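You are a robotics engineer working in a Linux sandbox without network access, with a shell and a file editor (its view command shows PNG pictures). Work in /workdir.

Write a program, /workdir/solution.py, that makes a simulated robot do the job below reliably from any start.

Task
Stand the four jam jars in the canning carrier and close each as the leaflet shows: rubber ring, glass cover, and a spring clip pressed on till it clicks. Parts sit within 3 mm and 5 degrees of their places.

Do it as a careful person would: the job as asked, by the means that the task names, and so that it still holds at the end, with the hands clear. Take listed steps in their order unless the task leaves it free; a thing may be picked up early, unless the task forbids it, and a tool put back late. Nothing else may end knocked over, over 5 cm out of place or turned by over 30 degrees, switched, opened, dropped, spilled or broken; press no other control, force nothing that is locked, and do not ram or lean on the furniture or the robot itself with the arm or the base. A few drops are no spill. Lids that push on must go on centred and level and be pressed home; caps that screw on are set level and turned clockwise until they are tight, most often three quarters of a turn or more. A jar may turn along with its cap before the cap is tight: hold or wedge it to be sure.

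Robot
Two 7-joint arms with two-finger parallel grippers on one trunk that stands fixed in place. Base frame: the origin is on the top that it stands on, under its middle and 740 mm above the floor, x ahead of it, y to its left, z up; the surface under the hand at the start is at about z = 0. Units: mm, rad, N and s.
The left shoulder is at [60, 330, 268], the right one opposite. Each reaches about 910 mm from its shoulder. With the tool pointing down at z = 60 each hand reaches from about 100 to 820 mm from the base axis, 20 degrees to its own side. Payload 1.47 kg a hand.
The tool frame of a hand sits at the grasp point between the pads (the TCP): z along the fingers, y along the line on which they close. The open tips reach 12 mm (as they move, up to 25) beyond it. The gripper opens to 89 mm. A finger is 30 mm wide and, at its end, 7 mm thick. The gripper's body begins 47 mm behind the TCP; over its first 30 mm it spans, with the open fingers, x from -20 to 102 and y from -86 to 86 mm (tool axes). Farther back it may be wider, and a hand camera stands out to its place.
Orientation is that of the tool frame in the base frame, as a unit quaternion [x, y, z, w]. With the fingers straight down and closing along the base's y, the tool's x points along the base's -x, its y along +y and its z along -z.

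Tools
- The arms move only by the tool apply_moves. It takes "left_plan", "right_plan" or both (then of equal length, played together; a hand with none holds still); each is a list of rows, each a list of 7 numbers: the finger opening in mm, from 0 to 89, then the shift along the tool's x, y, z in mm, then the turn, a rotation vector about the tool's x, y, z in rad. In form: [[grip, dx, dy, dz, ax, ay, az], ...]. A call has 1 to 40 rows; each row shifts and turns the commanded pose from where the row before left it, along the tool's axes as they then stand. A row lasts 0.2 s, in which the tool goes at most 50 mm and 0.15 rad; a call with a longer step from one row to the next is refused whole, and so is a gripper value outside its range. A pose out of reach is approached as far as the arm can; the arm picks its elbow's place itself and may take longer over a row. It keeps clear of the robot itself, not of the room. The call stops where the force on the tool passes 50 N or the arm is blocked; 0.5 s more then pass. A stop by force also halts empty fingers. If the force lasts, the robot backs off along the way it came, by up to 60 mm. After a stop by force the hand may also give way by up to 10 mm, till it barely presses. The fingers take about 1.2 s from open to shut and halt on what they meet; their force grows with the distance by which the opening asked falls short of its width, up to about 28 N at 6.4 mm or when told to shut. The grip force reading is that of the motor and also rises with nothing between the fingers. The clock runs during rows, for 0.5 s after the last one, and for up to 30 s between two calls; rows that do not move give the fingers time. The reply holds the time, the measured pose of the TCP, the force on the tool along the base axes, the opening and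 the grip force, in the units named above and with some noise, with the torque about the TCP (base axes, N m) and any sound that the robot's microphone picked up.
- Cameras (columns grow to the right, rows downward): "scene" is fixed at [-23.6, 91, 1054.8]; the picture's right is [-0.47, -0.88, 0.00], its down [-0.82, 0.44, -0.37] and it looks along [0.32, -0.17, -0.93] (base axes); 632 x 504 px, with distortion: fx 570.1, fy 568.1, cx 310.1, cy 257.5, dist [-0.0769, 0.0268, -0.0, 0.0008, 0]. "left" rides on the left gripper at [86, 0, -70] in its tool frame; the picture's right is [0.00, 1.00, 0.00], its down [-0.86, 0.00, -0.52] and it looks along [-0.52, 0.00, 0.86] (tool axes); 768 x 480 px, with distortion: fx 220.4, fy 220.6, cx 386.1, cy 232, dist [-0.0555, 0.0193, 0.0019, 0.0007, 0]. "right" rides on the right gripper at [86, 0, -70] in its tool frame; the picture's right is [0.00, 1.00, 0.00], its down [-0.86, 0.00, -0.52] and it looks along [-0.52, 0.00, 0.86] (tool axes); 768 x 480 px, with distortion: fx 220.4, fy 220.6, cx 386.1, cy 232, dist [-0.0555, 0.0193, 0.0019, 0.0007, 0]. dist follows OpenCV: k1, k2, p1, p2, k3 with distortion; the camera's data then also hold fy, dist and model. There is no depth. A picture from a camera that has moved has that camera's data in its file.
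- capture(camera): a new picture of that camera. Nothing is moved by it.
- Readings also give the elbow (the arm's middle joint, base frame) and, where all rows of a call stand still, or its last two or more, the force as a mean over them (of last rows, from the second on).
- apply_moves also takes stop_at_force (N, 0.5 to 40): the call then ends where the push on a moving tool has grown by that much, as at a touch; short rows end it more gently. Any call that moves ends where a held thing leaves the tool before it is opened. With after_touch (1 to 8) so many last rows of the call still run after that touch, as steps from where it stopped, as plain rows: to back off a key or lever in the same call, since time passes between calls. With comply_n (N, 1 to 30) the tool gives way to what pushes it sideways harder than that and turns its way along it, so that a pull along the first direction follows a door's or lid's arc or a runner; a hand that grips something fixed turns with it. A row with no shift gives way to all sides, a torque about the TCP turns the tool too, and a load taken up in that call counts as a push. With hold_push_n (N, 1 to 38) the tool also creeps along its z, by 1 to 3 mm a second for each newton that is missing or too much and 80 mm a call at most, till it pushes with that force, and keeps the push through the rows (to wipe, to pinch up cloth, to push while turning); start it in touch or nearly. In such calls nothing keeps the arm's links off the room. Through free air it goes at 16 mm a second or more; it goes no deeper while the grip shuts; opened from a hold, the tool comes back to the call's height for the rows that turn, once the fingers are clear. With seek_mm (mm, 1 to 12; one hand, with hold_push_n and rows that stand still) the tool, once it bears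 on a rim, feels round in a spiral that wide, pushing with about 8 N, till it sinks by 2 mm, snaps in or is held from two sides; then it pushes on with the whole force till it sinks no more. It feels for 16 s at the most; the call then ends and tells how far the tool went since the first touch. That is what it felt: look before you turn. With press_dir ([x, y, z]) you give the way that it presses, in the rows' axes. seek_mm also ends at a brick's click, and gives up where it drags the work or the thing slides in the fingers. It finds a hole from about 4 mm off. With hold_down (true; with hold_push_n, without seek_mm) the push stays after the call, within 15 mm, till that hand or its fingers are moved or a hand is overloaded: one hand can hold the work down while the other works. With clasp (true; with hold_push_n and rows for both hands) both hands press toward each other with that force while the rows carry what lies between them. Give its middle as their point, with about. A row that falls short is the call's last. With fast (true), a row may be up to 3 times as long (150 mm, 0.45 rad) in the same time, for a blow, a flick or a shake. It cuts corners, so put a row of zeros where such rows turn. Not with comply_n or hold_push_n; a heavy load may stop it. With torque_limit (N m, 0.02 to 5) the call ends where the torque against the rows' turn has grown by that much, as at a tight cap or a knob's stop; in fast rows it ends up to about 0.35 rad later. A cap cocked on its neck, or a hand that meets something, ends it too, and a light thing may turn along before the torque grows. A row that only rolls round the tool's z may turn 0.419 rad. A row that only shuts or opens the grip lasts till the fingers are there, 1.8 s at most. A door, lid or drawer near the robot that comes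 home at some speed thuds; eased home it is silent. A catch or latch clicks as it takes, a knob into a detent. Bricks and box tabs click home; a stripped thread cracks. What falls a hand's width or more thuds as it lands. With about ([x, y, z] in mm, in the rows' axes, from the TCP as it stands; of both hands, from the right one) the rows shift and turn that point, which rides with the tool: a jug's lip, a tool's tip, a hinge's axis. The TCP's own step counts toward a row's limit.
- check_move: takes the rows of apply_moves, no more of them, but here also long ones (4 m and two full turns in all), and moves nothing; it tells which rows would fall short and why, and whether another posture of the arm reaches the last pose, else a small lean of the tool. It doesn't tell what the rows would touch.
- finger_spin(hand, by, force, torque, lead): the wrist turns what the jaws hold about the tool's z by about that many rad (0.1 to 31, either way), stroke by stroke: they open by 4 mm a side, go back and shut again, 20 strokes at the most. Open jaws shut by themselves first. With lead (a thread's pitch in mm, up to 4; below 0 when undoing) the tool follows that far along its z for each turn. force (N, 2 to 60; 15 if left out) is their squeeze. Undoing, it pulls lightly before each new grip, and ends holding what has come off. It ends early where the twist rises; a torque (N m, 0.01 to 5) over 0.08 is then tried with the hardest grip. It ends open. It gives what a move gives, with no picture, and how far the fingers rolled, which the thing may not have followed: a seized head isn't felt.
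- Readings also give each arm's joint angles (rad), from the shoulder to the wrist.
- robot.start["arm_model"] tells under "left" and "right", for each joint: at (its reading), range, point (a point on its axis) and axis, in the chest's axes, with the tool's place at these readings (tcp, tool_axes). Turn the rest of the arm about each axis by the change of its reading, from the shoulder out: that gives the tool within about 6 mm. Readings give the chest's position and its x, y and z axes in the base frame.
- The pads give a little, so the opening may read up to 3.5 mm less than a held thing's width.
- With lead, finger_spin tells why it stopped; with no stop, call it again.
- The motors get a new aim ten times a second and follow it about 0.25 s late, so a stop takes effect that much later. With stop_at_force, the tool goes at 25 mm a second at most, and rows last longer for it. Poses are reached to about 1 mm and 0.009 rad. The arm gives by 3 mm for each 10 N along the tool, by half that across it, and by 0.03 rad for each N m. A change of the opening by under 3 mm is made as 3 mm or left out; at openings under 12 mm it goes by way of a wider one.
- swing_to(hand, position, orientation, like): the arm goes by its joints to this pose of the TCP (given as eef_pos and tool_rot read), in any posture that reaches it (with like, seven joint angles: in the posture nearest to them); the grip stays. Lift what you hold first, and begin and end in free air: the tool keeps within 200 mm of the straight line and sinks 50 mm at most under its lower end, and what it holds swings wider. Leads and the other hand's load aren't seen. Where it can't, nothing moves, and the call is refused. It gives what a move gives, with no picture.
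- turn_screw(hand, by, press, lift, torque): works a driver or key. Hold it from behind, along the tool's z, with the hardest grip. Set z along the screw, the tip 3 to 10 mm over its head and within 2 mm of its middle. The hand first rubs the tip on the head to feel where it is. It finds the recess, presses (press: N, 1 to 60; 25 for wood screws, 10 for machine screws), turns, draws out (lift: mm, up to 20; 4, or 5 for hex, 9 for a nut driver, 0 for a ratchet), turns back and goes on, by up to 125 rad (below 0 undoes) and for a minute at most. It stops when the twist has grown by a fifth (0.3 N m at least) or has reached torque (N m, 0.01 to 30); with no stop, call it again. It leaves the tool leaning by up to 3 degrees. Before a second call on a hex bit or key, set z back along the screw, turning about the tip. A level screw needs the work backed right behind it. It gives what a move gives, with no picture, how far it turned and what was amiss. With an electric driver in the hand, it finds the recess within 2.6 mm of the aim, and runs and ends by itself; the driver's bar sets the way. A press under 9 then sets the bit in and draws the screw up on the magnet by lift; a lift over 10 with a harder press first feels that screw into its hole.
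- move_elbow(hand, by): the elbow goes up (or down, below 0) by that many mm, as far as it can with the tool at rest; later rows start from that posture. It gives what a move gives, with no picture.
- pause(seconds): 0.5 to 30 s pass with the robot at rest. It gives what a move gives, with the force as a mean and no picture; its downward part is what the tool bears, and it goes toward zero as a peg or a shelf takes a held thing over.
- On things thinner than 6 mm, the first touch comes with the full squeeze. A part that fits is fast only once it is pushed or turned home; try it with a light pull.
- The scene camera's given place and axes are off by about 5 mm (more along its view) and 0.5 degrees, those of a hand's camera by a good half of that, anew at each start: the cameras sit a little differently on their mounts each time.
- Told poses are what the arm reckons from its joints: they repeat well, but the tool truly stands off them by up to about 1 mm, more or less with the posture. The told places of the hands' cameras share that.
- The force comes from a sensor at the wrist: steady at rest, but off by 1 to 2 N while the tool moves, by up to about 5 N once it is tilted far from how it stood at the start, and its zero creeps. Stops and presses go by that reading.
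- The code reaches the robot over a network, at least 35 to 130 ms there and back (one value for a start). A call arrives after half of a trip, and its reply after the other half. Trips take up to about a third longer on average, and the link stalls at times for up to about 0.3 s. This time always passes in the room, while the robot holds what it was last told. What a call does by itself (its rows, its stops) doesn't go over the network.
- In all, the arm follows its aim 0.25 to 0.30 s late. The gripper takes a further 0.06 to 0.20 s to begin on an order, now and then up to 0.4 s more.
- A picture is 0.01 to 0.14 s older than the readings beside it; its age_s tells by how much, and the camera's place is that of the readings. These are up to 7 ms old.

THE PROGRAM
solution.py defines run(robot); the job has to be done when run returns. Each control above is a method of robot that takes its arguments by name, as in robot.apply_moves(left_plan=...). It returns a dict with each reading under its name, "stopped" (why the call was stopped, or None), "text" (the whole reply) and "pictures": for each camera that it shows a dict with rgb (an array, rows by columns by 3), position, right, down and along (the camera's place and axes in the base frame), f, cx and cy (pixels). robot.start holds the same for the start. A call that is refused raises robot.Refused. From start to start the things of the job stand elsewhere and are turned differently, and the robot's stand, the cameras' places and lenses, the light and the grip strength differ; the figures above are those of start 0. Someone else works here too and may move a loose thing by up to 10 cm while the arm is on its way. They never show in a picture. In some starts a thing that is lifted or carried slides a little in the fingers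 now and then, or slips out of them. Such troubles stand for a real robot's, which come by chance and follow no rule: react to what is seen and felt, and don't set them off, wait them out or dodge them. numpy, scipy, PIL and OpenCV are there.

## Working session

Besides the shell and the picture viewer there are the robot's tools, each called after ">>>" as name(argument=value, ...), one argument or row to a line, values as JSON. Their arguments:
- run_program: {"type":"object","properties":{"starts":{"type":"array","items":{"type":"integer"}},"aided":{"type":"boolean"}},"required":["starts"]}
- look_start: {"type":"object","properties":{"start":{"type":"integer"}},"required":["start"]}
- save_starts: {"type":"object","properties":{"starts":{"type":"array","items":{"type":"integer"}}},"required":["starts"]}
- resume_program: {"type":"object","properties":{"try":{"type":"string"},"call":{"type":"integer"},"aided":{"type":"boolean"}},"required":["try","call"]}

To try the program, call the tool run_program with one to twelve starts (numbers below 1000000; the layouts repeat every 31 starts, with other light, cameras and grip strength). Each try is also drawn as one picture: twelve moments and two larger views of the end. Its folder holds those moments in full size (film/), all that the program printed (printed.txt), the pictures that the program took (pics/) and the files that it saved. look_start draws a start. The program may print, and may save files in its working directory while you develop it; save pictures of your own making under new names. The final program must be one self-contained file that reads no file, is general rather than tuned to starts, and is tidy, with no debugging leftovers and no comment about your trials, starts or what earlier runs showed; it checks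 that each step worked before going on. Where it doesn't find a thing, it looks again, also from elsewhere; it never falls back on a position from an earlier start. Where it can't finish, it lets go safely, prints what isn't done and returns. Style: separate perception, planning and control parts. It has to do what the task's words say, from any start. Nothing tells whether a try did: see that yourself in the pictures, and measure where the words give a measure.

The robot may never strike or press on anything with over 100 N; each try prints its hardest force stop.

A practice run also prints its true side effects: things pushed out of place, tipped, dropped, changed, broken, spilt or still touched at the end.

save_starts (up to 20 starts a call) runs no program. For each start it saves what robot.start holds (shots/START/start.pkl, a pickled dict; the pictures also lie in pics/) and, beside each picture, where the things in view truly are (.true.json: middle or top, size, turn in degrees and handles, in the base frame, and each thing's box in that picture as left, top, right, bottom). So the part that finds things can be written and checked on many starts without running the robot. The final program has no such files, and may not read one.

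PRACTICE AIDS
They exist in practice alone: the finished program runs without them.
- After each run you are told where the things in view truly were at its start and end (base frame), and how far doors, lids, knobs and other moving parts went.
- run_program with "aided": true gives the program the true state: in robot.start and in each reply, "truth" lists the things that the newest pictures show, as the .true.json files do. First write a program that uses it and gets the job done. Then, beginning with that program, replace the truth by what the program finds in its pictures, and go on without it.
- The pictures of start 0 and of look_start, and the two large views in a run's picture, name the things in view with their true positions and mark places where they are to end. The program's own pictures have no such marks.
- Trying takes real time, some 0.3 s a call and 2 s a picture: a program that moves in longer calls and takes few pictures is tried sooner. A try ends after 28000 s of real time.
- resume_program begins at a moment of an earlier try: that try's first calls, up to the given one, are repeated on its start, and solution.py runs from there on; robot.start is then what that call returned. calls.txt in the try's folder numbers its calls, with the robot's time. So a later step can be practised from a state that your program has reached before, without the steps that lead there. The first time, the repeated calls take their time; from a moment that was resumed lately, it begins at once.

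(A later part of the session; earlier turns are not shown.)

```bash
cd /workdir && cat src/d4_room.py src/d5_things.py src/e_planning.py
```

```text
# ---- the room: what the arms have to keep away from besides the parts

class Fence:
    """Until the room has been seen, the arms keep to about the width that they take up at rest."""

    def __init__(self, resting_balls):
        y, radius = resting_balls[:, 1], resting_balls[:, 3]
        self.left, self.right = max(492, (y + radius).max() + 40), min(-492, (y - radius).min() - 40)

    def gaps(self, balls):
        return np.minimum(self.left - balls[..., 1], balls[..., 1] - self.right) - balls[..., 3]


class Backdrop:
    """The leaflet that leans at the back of the bench, and the wall behind it."""
    LEAN, HALF_WIDTH, TOP, WALL = np.radians(28.5), 210, 265, 262

    def __init__(self, foot):
        self.foot = foot  # the middle of the leaflet's lower edge, with x toward the wall

    def gaps(self, balls):
        x, y, z = np.moveaxis(carry(inv(self.foot), balls[..., :3]), -1, 0)
        before = z * np.sin(self.LEAN) - x * np.cos(self.LEAN)
        leaflet = np.max([before, np.abs(y) - self.HALF_WIDTH, z - self.TOP], 0)
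        return np.minimum(leaflet, self.WALL - x) - balls[..., 3]


def keypoints(view):
    """The camera's place, and the ray and the description of each striking spot in the view."""
    image = np.clip(128 + 150 * (view.brightness - blur(view.brightness, 12)), 0, 255).astype(np.uint8)
    open_view = cv2.resize((view.free_depth > 5000).astype(np.uint8), image.shape[::-1])
    spots, looks = cv2.SIFT_create(1200, contrastThreshold=0.03).detectAndCompute(image, open_view)
    rays = view.camera.rays(np.array([spot.pt for spot in spots])) @ view.pose[:3, :3].T
    return view.pose[:3, 3], rays, looks / np.linalg.norm(looks, axis=1, keepdims=True)


def stereo_points(views):
    """Points in space at which two views show the same spot."""
    points = []
    for (eye, rays, looks), (eye_2, rays_2, looks_2) in itertools.combinations(map(keypoints, views), 2):
        unlike = 1 - looks @ looks_2.T
        partner, least = unlike.argmin(1), np.sort(unlike, 1)[:, :2]
        sure = (least[:, 0] < 0.8 * least[:, 1]) & (unlike.argmin(0)[partner] == np.arange(len(partner)))
        rays, rays_2, base = rays[sure], rays_2[partner[sure]], eye_2 - eye
        across = np.cross(rays, rays_2)
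        sine = np.linalg.norm(across, axis=1) + 1e-6
        depth = (np.cross(base, rays_2) * across).sum(1) / sine ** 2
        meet = (sine > 0.14) & (depth > 100) & (depth < 1000) & (np.abs(across @ base) < 10 * sine)
        points.append((eye + depth[:, None] * rays)[meet])
    return np.vstack(points)


def find_backdrop(views):
    """Finds the leaflet as the leaning plane that holds the most points; None if there is none."""
    points = stereo_points(views)
    points = points[(points[:, 2] > 25) & (points[:, 2] < Backdrop.TOP)]
    best = np.zeros((0, 3)), 0
    for turn in range(-180, 180):
        local = carry(spin(-turn), points)
        local[:, 0] -= local[:, 2] * np.tan(Backdrop.LEAN)
        crowd = ndimage.gaussian_filter1d(np.histogram(local[:, 0], np.arange(0, 1200))[0].astype(float), 6)
        on_plane = local[np.abs(local[:, 0] - crowd.argmax()) < 8]
        if len(on_plane) > len(best[0]):
            best = on_plane, turn
    on_plane, turn = best
    if len(on_plane) < 40:
        return None
    foot = spin(turn) @ shift(np.median(on_plane[:, 0]), np.percentile(on_plane[:, 1], [3, 97]).mean())
    upward, half = np.array([np.sin(Backdrop.LEAN), 0, np.cos(Backdrop.LEAN)]), np.array([0, Backdrop.HALF_WIDTH, 0])
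    border = straight_edges([half + 200 * upward, half, -half, 200 * upward - half], ANY_COLOUR, 10,
                            np.cross(upward, (0, 1, 0)))
    return Backdrop(fit(views, border, foot, (24, 60, 0, 0, 0, 4))[0])


# ---- putting the two together: things, found and measured

LEAST_FIT = {CARRIER: 0.08, JAR: 0.27, RING: 0.3, COVER: 0.16, LYING_CLIP: 0.11, CLIP: 0.15}


def measure(views, kind, guess, reach=12, turn=20):
    """The pose of a part that stands near the guess, or None."""
    outline = (SEATED_OUTLINES if abs(guess[2, 3] - kind.seat) < 1 else OUTLINES)[kind]
    pose, score = fit(views, outline, guess, (reach, reach, 0, 0, 0, turn * (kind.turns != ANY_TURN)))
    return pose if score > LEAST_FIT[kind] else None


def nearest_views(views, pose, count=3):
    seeing = [view for view in views if view.sees(pose[None, :3, 3] + (0, 0, 10))[0]]
    return sorted(seeing, key=lambda view: np.linalg.norm(view.pose[:3, 3] - pose[:3, 3]))[:count]


def turn_to_tab(views, pose):
    """The pose of a ring, spun so that its tab points to -x."""
    turns = np.arange(0, 360, 3)
    tab = np.array([(x, y, 2) for x in (-30, -32, -34) for y in (-3, 0, 3)], float)
    spots = carry(np.array([pose @ spin(turn) for turn in turns]), tab)
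    redness = sum((lookup(view.log, view.project(spots)) @ np.float32(RING_MARK.colour)).mean(1) for view in views)
    return pose @ spin(turns[np.argmax(redness)])


def find_parts(chart, name, is_plausible, count):
    """So many loose parts of one name as the chart shows most clearly."""
    found = [(score / mark.least, Thing(kind, pose)) for kind, base, mark in MARKS if kind.name == name and count > 0
             for pose, score in chart.find(mark, 20, base)]
    parts = []
    for _, part in sorted(found, key=lambda item: -item[0]):
        views = nearest_views(chart.views, part.pose)
        if len(parts) < count and views and is_plausible(part) \
                and all(np.linalg.norm(part.middle - kept.middle) > 42 for kept in parts):
            guess = turn_to_tab(views, part.pose) if part.kind is RING else part.pose
            part.pose, _ = fit(views, OUTLINES[part.kind], guess, (12, 12, 0, 0, 0, 20 * (part.kind.turns != ANY_TURN)))
            parts.append(part)
    return parts


def locate_carrier(view, guess):
    """The pose of the carrier within a finger's width of the guess, however it is turned, or None."""
    holes = search_carrier(view, guess, 22, range(-30, 30))
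    pose, score = max((fit([view], OUTLINES[CARRIER], holes @ spin(turn), (2, 2, 0, 0, 0, 2)) for turn in (0, 60, -60)),
                      key=lambda option: option[1])
    return pose if score > LEAST_FIT[CARRIER] else None


def measure_in_hand(view, kind, guess):
    """The pose of a held part, or None. Most likely it has only slid down; it may also have tipped."""
    pose, score = fit([view], OUTLINES[kind], guess, (0, 2, 10, 0, 0, 0))
    tipped, tipped_score = fit([view], OUTLINES[kind], guess, (7, 2, 7, 0, 15, 0))
    if tipped_score > 1.15 * score:
        pose, score = tipped, tipped_score
    return pose if score > LEAST_FIT[kind] else None


# ======================================================================================
# Planning
# ======================================================================================

TRANSIT_MARGIN = 15


class World:
    """What is known to stand on the bench, and how far a ball is from it."""

    def __init__(self):
        self.room = None
        self.carrier = None
        self.rack = []
        self.loose = []
        self.stacks = [[] for _ in POCKETS]
        self.on_bench = []  # spots that are known to lie on the bench
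        self.tab_turn = 90

    def missing(self, kind):
        """How many places in the carrier still lack a part of this kind."""
        return sum(len(stack) <= STEPS.index(kind) for stack in self.stacks)

    def seat(self, stack, kind):
        """The place of a part: clips run from handle to handle, and all tabs point to one side of that."""
        pocket = self.carrier.pose @ shift(*POCKETS[[own is stack for own in self.stacks].index(True)])
        spot = (stack[-1].pose if stack else pocket)[:2, 3]
        return Thing(kind, shift(*spot, kind.seat) @ spin(heading(pocket) + self.tab_turn), stack=stack)

    def work_for(self, kind):
        """The parts of this kind that are to be moved next, and the places that they may go to."""
        parts = [part for part in self.loose if part.kind.name == kind.name]
        for part in parts:
            if part.stack is not None:
                return [part], [self.seat(part.stack, kind)]
        seats = [self.seat(stack, kind) for stack in self.stacks if len(stack) == STEPS.index(kind)]
        # A ring whose tab points at the next jar goes on before that jar's own ring is in the fingers' way.
        inward = [seat for seat in seats if apart(seat.pose @ shift(-42), self.carrier.pose) < 60]
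        return parts, inward if kind is RING and inward else seats

    def load(self):
        """Balls that wrap what stands in the carrier."""
        return np.vstack([np.zeros((0, 4))] + [placed_balls(part.pose, part.kind.bulk) for part in sum(self.stacks, [])])

    def move_carrier(self, pose):
        for part in sum(self.stacks, []):
            part.pose = pose @ inv(self.carrier.pose) @ part.pose
        self.carrier.pose = pose

    def things(self):
        return [self.carrier] * (self.carrier is not None) + self.rack + self.loose + sum(self.stacks, [])

    def posts(self, without=()):
        posts = [np.zeros((0, 4))]
        for thing in self.things():
            if thing not in without:
                own = np.array(thing.kind.posts, float)
                placed = carry(thing.pose, own[:, [0, 1, 3]])
                posts.append(np.c_[placed[:, :2], own[:, 2], placed[:, 2]])
        return np.vstack(posts)

    def gaps(self, balls, without=()):
        """For each set of balls, its least distance from the things and the room."""
        gaps = np.full(balls.shape[:2], np.inf) if self.room is None else self.room.gaps(balls) - 5
        low = balls[..., 2] - balls[..., 3] < 150
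        posts, near = self.posts(without), balls[low]
        if len(posts) and len(near):
            beside = np.hypot(near[:, :1] - posts[:, 0], near[:, 1:2] - posts[:, 1]) - posts[:, 2]
            above = near[:, 2:3] - posts[:, 3]
            distance = np.where((beside > 0) & (above > 0), np.hypot(beside, above), np.maximum(beside, above))
            gaps[low] = np.minimum(gaps[low], distance.min(1) - near[:, 3])
        return gaps.min(1)


def loaded_hand(opening, kind=None, hold=None):
    """The balls of a hand together with those of the part that it holds."""
    if kind is None:
        return hand_balls(opening)
    return np.vstack([hand_balls(opening), placed_balls(inv(hold), kind.bulk)])


@dataclass
class Visit:
    """The hand stops over a thing or a place and goes straight down to it."""
    target: Thing
    pose: np.ndarray  # the part's pose, turned as the hand needs it
    hover: np.ndarray
    posture: np.ndarray
    cost: float


@dataclass
class Move:
    hand: str
    grip: Grip
    pick: Visit
    place: Visit
    cost: float


def cheapest(options):
    return min((option for option in options if option is not None), key=lambda option: option.cost, default=None)


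class Planner:
    """Chooses hands, grips and ways. One arm works at a time while the other is parked."""

    def __init__(self, start, world):
        self.world = world
        self.chains = {hand: Chain(start, hand) for hand in HANDS}
        self.barred = []
        self.working = None
        self.parking, self.resting = {}, {}
        for hand, chain in self.chains.items():
            pose = shift(chain.shoulder[0] + 290, chain.shoulder[1], 520) @ DOWNWARD
            self.parking[hand] = pose, chain.solve(pose[None])[0][0]
            self.rest(hand, np.array(start[f"{hand}_joint angles"]))
            world.on_bench.append(chain.shoulder[:2])
        world.room = Fence(np.vstack(list(self.resting.values())))

    def rest(self, hand, posture):
        """Notes how an arm stands while the other one works."""
        chain = self.chains[hand]
        tool, points, axes = chain.forward(posture[None])
        self.resting[hand] = np.vstack([chain.link_balls(points, axes)[0], chain.column_balls(),
                                        placed_balls(tool[0], hand_balls(80))])

    def robot_balls(self, hand, posture, tool, opening):
        """The balls of the whole robot while this hand works."""
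        chain = self.chains[hand]
        return np.vstack([chain.link_balls(*chain.forward(posture[None])[1:])[0], chain.column_balls(),
                          placed_balls(tool, hand_balls(opening)), self.resting[other(hand)], POLE])

    def gaps(self, hand, postures, balls, without=(), on_bench=False):
        """For each posture, the least distance of arm and hand from anything else."""
        chain = self.chains[hand]
        tool, points, axes = chain.forward(postures)
        own, links = placed_balls(tool, balls), chain.link_balls(points, axes)
        body = np.concatenate([own, links], 1)
        over_bench = own[..., 2] - own[..., 3] + np.where(on_bench & (balls[:, 3] < 10), TRANSIT_MARGIN, 0)
        return np.min([self.world.gaps(body, without), over_bench.min(1),
                       ball_gaps(body, np.vstack([POLE, self.resting[other(hand)]])) - 5,
                       ball_gaps(own, chain.column_balls()), ball_gaps(own, links[:, :4])], 0)

    def bar(self, hand, pose):
        """Rules out a pose that the arm has turned down."""
        self.barred.append((hand, pose))

    def effort(self, hand, poses, postures, gaps):
        effort = (np.abs(postures) @ [0, 0, 1.5, 0, 0.5, 0, 0.3] + 4 * np.maximum(0, 1 - postures[:, 3])
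                  + 3 * np.maximum(0, np.abs(postures[:, 6]) - 2.6) + np.maximum(0, 25 - gaps) / 8)
        for barred_hand, pose in self.barred:
            same = (np.abs(poses - pose)[:, :3] < [0.1, 0.1, 0.1, 15]).all((1, 2))
            effort[same & (barred_hand == hand)] = np.inf
        return effort

    def viewpoint(self, hand, poses, opening):
        """One of the poses that the hand can go to, the earlier the better, and its posture; or None."""
        postures, good = self.chains[hand].solve(poses)
        gaps = self.gaps(hand, postures, hand_balls(opening))
        effort = np.where(good & (gaps > TRANSIT_MARGIN), self.effort(hand, poses, postures, gaps), np.inf)
        best = (effort + np.arange(len(poses))).argmin()
        return (poses[best], postures[best]) if np.isfinite(effort[best]) else None

    def vantages(self, hand, spot, height, turn):
        """Poses for a look at a spot from near by; the turn counts from the way that the arm points."""
        shoulder = self.chains[hand].shoulder[:2]
        distance, bearing = np.linalg.norm(spot - shoulder), np.degrees(np.arctan2(*(spot - shoulder)[::-1]))
        return np.array([shift(*shoulder, height) @ spin(bearing) @ shift(out) @ spin(turn + more) @ shift(-45) @ DOWNWARD
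                         for more in (0, -0.3 * turn) for out in
                         np.clip(distance, 330, 640) - np.sign(distance - 400) * np.array([0, 50, 100, 150])])

    def is_free(self, part):
        """Whether a loose part could really stand where one seems to be."""
        ball = np.array([[[*part.middle, part.pose[2, 3] + 8, 1]]])
        body = np.vstack([POLE] + [chain.column_balls() for chain in self.chains.values()])
        reach = min(np.linalg.norm(part.middle - chain.shoulder[:2]) for chain in self.chains.values())
        return reach < 860 and self.world.gaps(ball)[0] > 3 and ball_gaps(ball, body)[0] > 20

    def visits(self, hand, targets, grip, hold):
        """For each target, the best way for this hand to get there with this grip, or None."""
        visits = [None] * len(targets)
        for index, target in enumerate(targets):
            kind, chain = target.kind, self.chains[hand]
            poses = np.array([target.pose @ spin(turn) for turn in kind.turns])
            contacts = poses @ hold
            hovers = shift(z=kind.hover) @ contacts
            wrists = contacts[:, :3, 3] - WRIST_BEHIND * contacts[:, :3, 2]
            if np.linalg.norm(wrists - chain.shoulder, axis=1).min() > 730 or target.pose[2, 3] + grip.floor < -0.5:
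                continue
            low, good = chain.solve(contacts)
            if not good.any():
                continue
            poses, hovers, low = poses[good], hovers[good], low[good]
            high, good = chain.solve(hovers, low)
            without = [target] + [part for stack in self.world.stacks for part in stack
                                  if apart(part.pose, target.pose) < 20]
            fingers = np.vstack([hand_balls(grip.opening), hand_balls(grip.width)])
            low_gaps = np.minimum(self.gaps(hand, low, fingers, without, on_bench=True),
                                  self.gaps(hand, (low + high) / 2, fingers, without, on_bench=True))
            high_gaps = self.gaps(hand, high, loaded_hand(grip.opening, kind, hold), without)
            good &= (low_gaps > -1) & (high_gaps > 3) & (np.abs(high - low).max(1) < 1.2)
            effort = np.where(good, self.effort(hand, hovers, high, low_gaps) + np.maximum(0, 4 - low_gaps), np.inf)
            best = effort.argmin()
            if np.isfinite(effort[best]):
                visits[index] = Visit(target, poses[best], hovers[best], high[best], effort[best] + target.cost)
        return visits

    def moves(self, things, places, raising=False):
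        """For each thing, the best move that takes it to one of the places, or None."""
        best = [None] * len(things)
        if not things or not places:
            return best
        for grip in RAISING_GRIPS if raising else GRIPS[things[0].kind]:
            hold = inv(CLIP_LAID) @ grip.hold if raising else grip.hold
            for hand in HANDS:
                wanted = [index for index, move in enumerate(best) if move is None or move.cost > grip.cost + 2]
                picks = self.visits(hand, [things[index] for index in wanted], grip, grip.hold)
                if not any(picks):
                    continue
                place = cheapest(self.visits(hand, places, grip, hold))
                for index, pick in zip(wanted, picks):
                    if pick and place:
                        cost = grip.cost + pick.cost + place.cost + (hand != self.working)
                        best[index] = cheapest([best[index], Move(hand, grip, pick, place, cost)])
        return best

    def free_spots(self, count=12):
        """Bare places on the bench, spread over the part that the arms reach best."""
        spots = np.array([(x, y) for x in range(160, 680, 15) for y in range(-660, 661, 15)], float)
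        balls = np.c_[spots, np.zeros((len(spots), 2))][:, None]
        sides = ConvexHull(self.world.on_bench).equations
        room = np.minimum(self.world.gaps(balls), 70 - (spots @ sides[:, :2].T + sides[:, 2]).max(1))
        reach = [np.abs(np.hypot(*(spots - chain.shoulder[:2]).T) - 450) for chain in self.chains.values()]
        merit = np.where(room > 55, np.minimum(room, 100) - 0.25 * np.min(reach, 0) - 0.05 * np.max(reach, 0), -np.inf)
        chosen = []
        while len(chosen) < count and np.isfinite(merit.max()):
            chosen.append(spots[merit.argmax()])
            merit[np.hypot(*(spots - chosen[-1]).T) < 90] = -np.inf
        return chosen

    def stopovers(self, kind, places, raising=False):
        """Places on the bench from which a part could be taken on to one of the given places."""
        turns = (0,) if kind.turns == ANY_TURN else range(0, 360 // len(kind.turns), 30)
        stops = [Thing(kind, shift(*spot) @ spin(turn)) for spot in self.free_spots() for turn in turns]
        onward = self.moves(stops, places, raising)
        return [replace(stop, cost=move.cost) for stop, move in zip(stops, onward) if move]

    def next_move(self, things, places):
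        """The next move that brings one of the things to one of the places, or nearer to it."""
        kind = places[0].kind
        ready = [thing for thing in things if thing.kind is kind]
        lying = [thing for thing in things if thing.kind is not kind]
        move = cheapest(self.moves(ready, places))
        if move:
            return move
        stops = self.stopovers(kind, places)
        move = cheapest(self.moves(ready, stops)) or cheapest(self.moves(lying, stops, raising=True))
        if move or not lying:
            return move
        return cheapest(self.moves(lying, self.stopovers(LYING_CLIP, stops, raising=True)))

    def choose_tab_turn(self):
        """Either side of the carrier will do for the tabs; takes the one that the hands reach best."""
        def effort(turn):
            self.world.tab_turn = turn
            seats = [self.world.seat(stack, RING) for stack in self.world.stacks]
            moves = [cheapest(self.moves(rings, [seat])) for seat in seats]
            visits = [cheapest(self.visits(hand, [seat], grip, grip.hold)[0] for hand in HANDS for grip in GRIPS[RING])
                      for seat in seats]
            return sum(move.cost if move else 25 + visit.cost if visit else 200 for move, visit in zip(moves, visits))

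        rings = [thing for thing in self.world.loose if thing.kind is RING]
        self.world.tab_turn = min((90, 270), key=effort)

    def route(self, hand, start, goal, balls, upright=None):
        """Postures from the start to the goal between which the arm can swing freely, or None.

        upright is a direction in the tool's frame that has to stay near the vertical.
        """
        chain = self.chains[hand]
        nodes = np.array([start, goal])
        ends = chain.forward(nodes)[0]
        end_gaps = self.gaps(hand, nodes, balls)
        for posture, pose in zip((start, goal), ends):
            outward = pose[:2, 3] - chain.shoulder[:2]
            inward = outward * (380 / np.linalg.norm(outward) - 1)
            vias = np.array([shift(*(share * inward), rise) @ pose for share in (0, 0.5, 1)
                             for rise in (0, 35, 80, 150, 250) if share or rise])
            postures, good = chain.solve(vias, np.tile(posture, (len(vias), 1)))
            nodes = np.vstack([nodes, postures[good & (self.gaps(hand, postures, balls) > TRANSIT_MARGIN)]])

        def is_free(a, b):
            postures = np.linspace(a, b, int(np.max(np.abs(b - a) / [.04, .04, .05, .05, .06, .06, .15])) + 3)
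            tool = chain.forward(postures)[0]
            from_ends = np.linalg.norm(tool[:, None, :3, 3] - ends[:, :3, 3], axis=2)
            needed = np.minimum(TRANSIT_MARGIN, (end_gaps - 1 + 0.15 * from_ends).min(1))
            level = upright is None or (tool[:, 2, :3] @ upright > 0.93).all()
            return level and (self.gaps(hand, postures, balls) >= needed).all()

        queue, done = [(0.0, [0])], set()
        while queue:
            length, path = heapq.heappop(queue)
            if path[-1] in done or (len(path) > 1 and not is_free(nodes[path[-2]], nodes[path[-1]])):
                continue
            if path[-1] == 1:
                return nodes[path]
            done.add(path[-1])
            for node in set(range(len(nodes))) - done:
                hop = 0.3 + np.linalg.norm((nodes[node] - nodes[path[-1]]) * [1, 1, 1, 1, 0.5, 0.5, 0.3])
                heapq.heappush(queue, (length + hop, path + [node]))
        return None
```

```bash
cd /workdir && cat dev/hooks.py dev/live.py dev/env.py dev/bench.py dev/t_hand.py dev/show.py lg dev/simplan.py
```

```text
# ---- development hooks ----
import os, pickle, time, sys, json, builtins, traceback
_log=open('log.txt','w'); _t0=time.time(); _REC=[]; TRUTH={}
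def log(*a):
    _log.write(' '.join(str(np.round(x,2).tolist()) if isinstance(x,(np.ndarray,float,np.floating)) else str(x) for x in a)+'\n'); _log.flush()
class Spy:
    "records the calls and keeps the truth"
    def __init__(s,r): s.r=r; s.start=r.start; s.Refused=r.Refused; s.n=0; s.state=r.start; s.tag=''; s.truth=r.start.get('truth')
    def __getattr__(s,name):
        f=getattr(s.r,name)
        def g(**k):
            s.n+=1
            try: L=f(**k)
            except s.Refused as e: log(s.n,name,'REFUSED',e,k); raise
            if name=='capture':
                s.truth=L.get('truth'); _REC.append(dict(n=s.n,cam=k['camera'],tag=s.tag,truth=s.truth,state={a:b for a,b in s.state.items() if a not in('pictures','arm_model','truth','text')}))
                pickle.dump(_REC,open('rec.pkl','wb')); log(s.n,'capture',k['camera'],s.tag)
            elif 't' in L:
                s.state=L; h=k.get('hand') or ('left' if 'left_plan' in k else 'right')
                x=''
                if name=='swing_to': x=f"dq {np.abs(np.array(L[h+'_joint angles'])-k['like']).max():.2f} q {L[h+'_joint angles']}"
                log(s.n,name[:5],h[0],L[h+'_eef_pos'],'F',L[h+'_contact_force'],'w',L[h+'_grip_width'],L[h+'_gripper_force'],'t',L['t'],round(time.time()-_t0),x,('STOP '+L['stopped'][:120]) if L['stopped'] else '',L.get('heard',''))
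            return L
        return g
def from_truth(t):
    x,y,z=t['centre']; n=t['name']; a=t['yaw']; z0=t['foot_top_z'][0]
    if 'carrier' in n: return Thing(CARRIER,shift(x,y)@spin(a))
    if 'jar' in n: return Thing(JAR,shift(x,y,z0))
    if 'cover' in n: return Thing(COVER,shift(x,y,z0))
    if 'sealing' in n: return Thing(RING,shift(x,y,z0)@spin(a+90)@shift(4))
    if 'clip' in n: return Thing(LYING_CLIP,shift(x,y,0)@spin(a+90)@shift(18.5))
class HullRoom:
    def __init__(s,things,m=200):
        pts=np.array([t.pose[:2,3] for t in things]+[(60,330),(60,-330),(-200,330),(-200,-330)],np.float32)
        from scipy.spatial import ConvexHull
        s.m=m; s.eq=ConvexHull(pts).equations; s.rings=np.array([t.pose[:2,3] for t in things if t.kind is RING])
    def gaps(s,b): return s.m-(b[...,:2]@s.eq[:,:2].T+s.eq[:,2]).max(-1)-b[...,3]
    def bare_around(s,p): return np.minimum(40-(p@s.eq[:,:2].T+s.eq[:,2]).max(-1), np.abs(p[:,None]-s.rings).max(-1).min(1)-42)
def start_number(): return int(os.getcwd().split('start')[-1])
def shots_truth(i):
    out={}
    for c in ('scene','left','right'):
        for t in json.load(open(f'/workdir/shots/{i%31}/pics/000_{c}.true.json'))['things']: out[(t['name'],tuple(t['centre']))]=t
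    return list(out.values())
def note(*a): pass
_run=run; SPY=None; _NOTES=[]; _KN=('JAR','RING','COVER','CLIP','LYING_CLIP','CARRIER'); _QUIET=[0]
def _near(kind,pose):
    T=[t for t in SPY.truth or [] if {'ring':'sealing'}.get(kind.name,kind.name) in t['name']]
    return min(T,key=lambda t:np.linalg.norm(np.array(t['centre'])-_centre(kind,pose)),default=None)
def _centre(kind,pose): return carry(pose,[{JAR:(0,0,37.5),RING:(-4,0,1.5),COVER:(0,0,6),LYING_CLIP:(-18.5,0,7),CLIP:(0,0,18.5),CARRIER:(0,0,32.5)}[kind]])[0]
_fit=fit
def fit(views,outline,guess,leeway):
    pose,score=_fit(views,outline,guess,leeway)
    ks=[k for k in OUTLINES if OUTLINES[k] is outline or SEATED_OUTLINES[k] is outline]
    if ks and not _QUIET[0] and views:
        kind=ks[0]; what='see ' if not leeway[2] else 'tip ' if leeway[4] else 'hand'; d=inv(guess)@pose; t=_near(kind,pose)
        e='' if t is None else 'err %s'%np.round(_centre(kind,pose)-t['centre'],1).tolist()+(' yaw %.0f'%wrap(heading(pose)-t['yaw'],90) if kind.turns!=ANY_TURN else '')+(' tilt %s'%t['tilt'] if t['tilt'] else '')
        log('   ',what,kind.name,'s',score,'d',d[:3,3].round(1),Rotation.from_matrix(d[:3,:3]).as_rotvec(degrees=True).round(1)[1:],e)
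        _NOTES.append(dict(what=what,kind=[k for k in _KN if globals()[k] is kind][0],seated=outline is not OUTLINES[kind],rec=len(_REC)-1,guess=guess,pose=pose,score=score,nv=len(views),leeway=leeway,truth=t)); pickle.dump(_NOTES,open('notes.pkl','wb'))
    return pose,score
def _wrap(cls,name):
    def deco(f):
        old=getattr(cls,name); setattr(cls,name,lambda *a,**k:f(old,*a,**k))
    return deco
@_wrap(Job,'find_loose_parts')
def _(old,job,views):
    _QUIET[0]=1; r=old(job,views); _QUIET[0]=0; w=job.world
    log('STOCK',r,[(t.kind.name+'S'*(t.kind is CLIP),*t.middle.round().astype(int).tolist(),int(t.pose[2,3]),round(heading(t.pose))) for t in w.loose],'carrier',w.carrier.pose[:2,3],heading(w.carrier.pose),'leaflet',getattr(w.room,'foot',np.eye(4))[:2,3])
    pickle.dump({h:x.camera.correction for h,x in job.arms.items()},open('cal.pkl','wb')); SPY.tag='work'; return r
@_wrap(Planner,'next_move')
def _(old,p,*a):
    t=time.process_time(); m=old(p,*a)
    if m: log('MOVE',m.hand,m.pick.target.kind.name,m.pick.pose[:3,3].round(),'->','seat' if m.place.target.stack is not None else 'spot',m.place.pose[:3,3].round(),'tilt',round(180-lean(m.grip.hold)),'w',m.grip.width,'cost',m.cost,'cpu',time.process_time()-t)
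    else: log('NOMOVE',[(t.kind.name,t.middle.round().tolist()) for t in a[0]])
    return m
@_wrap(Trouble,'__init__')
def _(old,e,*a): old(e,*a); log('TROUBLE',type(e).__name__,*a)
@_wrap(Job,'inspect')
def _(old,job,views,place,**k):
    n=len(place.stack); want=job.world.seat(place.stack,place.kind).pose; r=old(job,views,place,**k)
    if len(place.stack)>n: p=place.stack[-1].pose; log('PLACED',place.kind.name,(inv(want)@p)[:2,3],wrap(heading(p)-heading(want)))
    else: log('ASKEW' if r else 'ABSENT',place.kind.name)
    return r
@_wrap(Arm,'glide')
def _(old,a,goal,*b,**k):
    r=old(a,goal,*b,**k)
    if not r: log('      aim',(a.pose[:3,3]-goal[:3,3]).round(1),np.degrees(np.linalg.norm(Rotation.from_matrix((inv(goal)@a.pose)[:3,:3]).as_rotvec())))
    return r
@_wrap(Arm,'set_down')
def _(old,a,*b,**k):
    r=old(a,*b,**k); log('HIGH',a.kind.name,r); return r
def run(robot):
    global SPY
    SPY=Spy(robot); SPY.tag='survey'; pickle.dump({k:v for k,v in robot.start.items() if k!='pictures'},open('start.pkl','wb'))
    try: _run(SPY)
    except Exception: log(traceback.format_exc()); print(traceback.format_exc()[-600:])
    log('END cpu',time.process_time())
import os,glob,time,sys
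os.chdir('/tmp'); sys.path[:0]=['/workdir/dev','/workdir']
from vw import grid,zoom
from data import *
exec(''.join(open(f).read() for f in sorted(glob.glob('/workdir/src/[a-z]*_*.py'))))
exec(open('/workdir/dev/hooks.py').read())
DEBUG=False
np.set_printoptions(precision=2,suppress=True,linewidth=170)
class Run:
    def __init__(s,run):
        s.name=run; s.R=recs(run); s.start=start(run); s.w=World(); s.p=Planner(s.start,s.w)
        for h in HANDS: s.p.rest(h,s.p.parking[h][1])
        s.cam={h:HandCamera(pic(f'/workdir/runs/{run}/pics/000_{h}.png'),s.tool(s.start,h)) for h in HANDS}
        f=f'/workdir/runs/{run}/cal.pkl'
        if os.path.exists(f):
            for h,c in pickle.load(open(f,'rb')).items(): s.cam[h].correction=c
    def tool(s,st,h): return rigid(st[h+'_eef_pos'],Rotation.from_quat(st[h+'_tool_rot']))
    def view(s,r):
        h=r['cam']; st=r['state']; p=pic(r); v=View(p,s.cam[h],s.p.robot_balls(h,np.array(st[h+'_joint angles']),s.tool(st,h),st[h+'_grip_width'])); v.rec=r; v.bgr=p['rgb'][...,::-1].copy(); return v
    def views(s,tag,h=None): return [s.view(r) for r in s.R if r['tag'].startswith(tag) and h in (None,r['cam'])]
    def truth(s,tag='survey'):
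        d={}
        for r in s.R:
            if r['tag'].startswith(tag):
                for t in r['truth'] or []: d[(t['name'],tuple(t['centre']))]=t
        return [t for t in map(from_truth,d.values()) if t]
def runs(pat): return [os.path.basename(r) for r in sorted(glob.glob('/workdir/runs/'+pat))]
def overlay(v,outline,pose,f=3,half=60,col=(0,255,0)):
    g=Gauge(v,outline,pose,0.0001); P=v.project(carry(pose,g.inner)); c=v.project(carry(pose,outline[:,:3])).mean(0).round()
    im=zoom(cv2.getRectSubPix(v.bgr,(2*half+1,2*half+1),tuple(map(float,c))),f)
    for p in ((P-c+half+0.5)*f-0.5): cv2.circle(im,(int(p[0]*16),int(p[1]*16)),10,col,-1,cv2.LINE_AA,4)
    return im
def old(r,n):
    a,b=n.split('/'); L=pickle.load(open(f'/workdir/runs/{a}_start0/{b}.pkl','rb')); h=list(L['pictures'])[0]; p=L['pictures'][h]
    tool=told_pose(p)@inv(r.cam[h].mount); v=View(p,r.cam[h],placed_balls(tool,hand_balls(L.get(h+'_grip_width',60)))); v.bgr=p['rgb'][...,::-1].copy(); v.truth=L.get('truth'); return v
"loads the logged fits with their views"
exec(open('/workdir/dev/env.py').read())
def centre(kind,pose): return carry(pose,[{JAR:(0,0,37.5),RING:(-4,0,1.5),COVER:(0,0,6),LYING_CLIP:(-18.5,0,7),CLIP:(0,0,18.5),CARRIER:(0,0,32.5)}[kind]])[0]
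def held(pat,K):
    "sequences of in-hand views with the hold measured before the grasp"
    for a in runs(pat):
        r=Run(a); N=pickle.load(open(f'/workdir/runs/{a}/notes.pkl','rb')); seq=[]; prev=None
        for n in N+[None]:
            if n and n['what']=='hand' and n['kind']==K:
                v=r.view(r.R[n['rec']]); v.truth=n['truth']
                if not seq: hold=inv(n['guess'])@v.tool; pre=r.view(r.R[prev['rec']]); pre.fit=prev['pose']
                seq.append(v)
            elif n is None or (n['what']=='see ' and seq and n['rec']!=r.R.index(seq[-1].rec)):
                if seq and seq[0].truth and not seq[0].truth['tilt']>90: yield a,hold,pre,seq[:3]
                seq=[]
            if n and n['what']=='see ': prev=n
def six(d): return np.r_[d[:3,3],Rotation.from_matrix(d[:3,:3]).as_rotvec(degrees=True)]
exec(open('/workdir/dev/bench.py').read())
pat=sys.argv[1]
for K in sys.argv[2:]:
    S=list(held(pat,K)); o=OUTLINES[globals()[K]]
    for lee in ((8,2,8,0,0,0),(5,2,5,0,15,0)):
        D=np.array([[np.r_[six(inv(v.tool@inv(hold))@p),s] for v in seq for p,s in [fit([v],o,v.tool@inv(hold),lee)]] for a,hold,pre,seq in S if len(seq)==3])[...,[0,1,2,4,6]]
        print(K,lee,len(D),'mean',D.mean((0,1)),'sd',D.std((0,1)),'within',(D-D.mean(1,keepdims=True)).std((0,1))*1.22,'max',np.abs(D).max((0,1))[:4],'min',D[...,4].min().round(2))
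"show.py run n1 n2 ... : pictures of capture calls with the fitted outlines (n or a-b; -r raw)"
exec(open('/workdir/dev/env.py').read())
ims=[]; raw='-r' in sys.argv; args=[a for a in sys.argv[1:] if a[0]!='-']; half=int(os.environ.get('HALF',70)); f=float(os.environ.get('F',2))
for a in args:
    if 'start' in a: r=Run(a); N=pickle.load(open(f'/workdir/runs/{a}/notes.pkl','rb')); continue
    lo,hi=map(int,(a.split('-')*2)[:2])
    for i,rec in enumerate(r.R):
        if lo<=rec['n']<=hi:
            v=r.view(rec); ns=[n for n in N if n['rec']==i and n['what']!='tip ']
            cs=[v.project(carry(n['pose'],(SEATED_OUTLINES if n.get('seated') else OUTLINES)[globals()[n['kind']]][:,:3])).mean(0) for n in ns if n['kind']!='CARRIER' or len(ns)==1]
            c=(np.mean(cs,0) if cs else np.array([386.,240])).round()
            im=zoom(cv2.getRectSubPix(v.bgr,(2*half+1,2*half+1),tuple(map(float,c))),f); im=(255*(im/255.)**0.75).astype(np.uint8)
            for n in ns*(not raw):
                g=Gauge(v,(SEATED_OUTLINES if n.get('seated') else OUTLINES)[globals()[n['kind']]],n['pose'],1e-4); P=v.project(carry(n['pose'],g.inner[::2]))
                for p in ((P-c+half+0.5)*f-0.5): cv2.circle(im,(int(p[0]*16),int(p[1]*16)),12,(0,255,255) if n['what']=='hand' else (0,255,0),-1,cv2.LINE_AA,4)
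            cv2.putText(im,'%s:%d'%(r.name.split('start')[1],rec['n']),(3,12),0,0.45,(255,255,255)); ims.append(im)
grid(ims,min(len(ims),int(1450/ims[0].shape[1])),'a.png')
#!/bin/bash
# lg run from to : compact log
sed -n "$2,$3p" /workdir/runs/$1/log.txt | sed -E 's/ q \[.*\]//; s/ t [0-9.]+ [0-9]+//; s/, /,/g; s/  +/ /g; s/apply/a/; s/capture (left|right) (work|survey)/cap/; s/STOP stopped in row ([0-9]+).*/STOP\1/; s/-0\.0([],])/0\1/g; s/\.0([], ])/\1/g; s/ w ([0-9.]+) [0-9.]+/ w\1/' | awk '/^ aim/{printf " %s", $0; next} {printf "\n%s", $0} END{print ""}' | cut -c1-${4:-130}
import pickle,time,sys
sys.path.insert(0,'/workdir')
from truth import truth
exec(''.join(open(f'/workdir/src/{n}.py').read() for n in ('a_geometry','b_body','c_parts','e_planning')))
def from_truth(t):
    x,y,z=t['centre']; n=t['name']; a=t['yaw']
    if 'carrier' in n: return Thing(CARRIER,shift(x,y)@spin(a))
    if 'jar' in n: return Thing(JAR,shift(x,y,t['foot_top_z'][0]))
    if 'cover' in n: return Thing(COVER,shift(x,y,t['foot_top_z'][0]))
    if 'sealing' in n: return Thing(RING,shift(x,y,t['foot_top_z'][0])@spin(a+90)@shift(4))
    if 'clip' in n: return Thing(LYING_CLIP,shift(x,y,0)@spin(a+90)@shift(18.5))
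class HullRoom:
    def __init__(s,things):
        pts=np.array([t.pose[:2,3] for t in things]+[(60,330),(60,-330),(-200,330),(-200,-330)],np.float32)
        from scipy.spatial import ConvexHull
        s.eq=ConvexHull(pts).equations; s.rings=np.array([t.pose[:2,3] for t in things if t.kind is RING])
    def gaps(s,b): return 200-(b[...,:2]@s.eq[:,:2].T+s.eq[:,2]).max(-1)-b[...,3]
    def bare_around(s,p): return np.minimum(40-(p@s.eq[:,:2].T+s.eq[:,2]).max(-1), np.abs(p[:,None]-s.rings).max(-1).min(1)-42)
def setup(i):
    s=pickle.load(open(f'/workdir/shots/{i}/start.pkl','rb'))
    T=[from_truth(t) for t in truth(i)]; w=World(); w.rack=[Thing(RACK,shift(*t.pose[:2,3])@spin(heading(t.pose))) for t in T if t.kind is RING]; w.carrier=[t for t in T if t.kind is CARRIER][0]; w.loose=[t for t in T if t.kind is not CARRIER]; w.room=HullRoom(T)
    return s,w,Planner(s,w)
if __name__=='__main__':
  for i in map(int,sys.argv[1:]):
    s,w,p=setup(i); t0=time.time(); out=[]
    cur={h:p.parking[h][1] for h in HANDS}
    for lev,kind in enumerate((JAR,RING,COVER,CLIP)):
        if kind is RING:
            sc=[]
            for tab in (90,-90):
                seats=[Thing(kind,w.carrier.pose@shift(*P,kind.seat)@spin(tab)) for P in POCKETS]
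                sc.append(sum(min((m.cost if m else 20) for m in p.moves([t for t in w.loose if t.kind is RING],[st])) for st in seats))
            tab=(90,-90)[int(np.argmin(sc))]
        for it in range(14):
            op=[k for k in range(4) if len(w.stacks[k])==lev]
            things=[t for t in w.loose if t.kind.name==kind.name]
            if not things or not op: break
            if kind is RING:
                inner=[k for k in op if POCKETS[k][1]*tab>0]; op=inner or op
            seats=[Thing(kind,w.carrier.pose@shift(*POCKETS[k],kind.seat)@spin({RING:tab,CLIP:90}.get(kind,0) if lev else 0)) for k in op]
            m=p.next_move(things,seats)
            if m is None: out.append(f'{kind.name}:FAIL'+str([t.pose[:2,3].round().tolist() for t in things])); w.loose=[t for t in w.loose if t not in things]; [w.stacks[k].append(Thing(kind,st.pose)) for k,st in zip(op,seats)]; break
            h=p.working=m.hand; o=HANDS[1-HANDS.index(h)]
            r0=p.route(o,cur[o],p.parking[o][1],hand_balls(60)); cur[o]=p.parking[o][1]
            r1=p.route(h,cur[h],m.pick.posture,hand_balls(m.grip.opening)); w.loose.remove(m.pick.target)
            r2=p.route(h,m.pick.posture,m.place.posture,loaded_hand(m.grip.width,m.pick.target.kind,m.grip.hold),m.grip.hold[2,:3] if kind is JAR else None); cur[h]=m.place.posture
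            new=Thing(m.place.target.kind,m.place.pose); direct=m.place.target in seats
            (w.stacks[op[seats.index(m.place.target)]] if direct else w.loose).append(new)
            tilt=round(np.degrees(np.arctan2(m.grip.hold[2,0],-m.grip.hold[2,2])))
            out.append(kind.name[:2]+h[0].upper()+(str(tilt) if tilt else '')+('' if direct else '>')+('b' if m.grip.width==10.5 else '')+''.join('!' if r is None else '' if len(r)==2 else "'" for r in (r0,r1,r2)))
    print(i,' '.join(out),round(time.time()-t0),flush=True)
```

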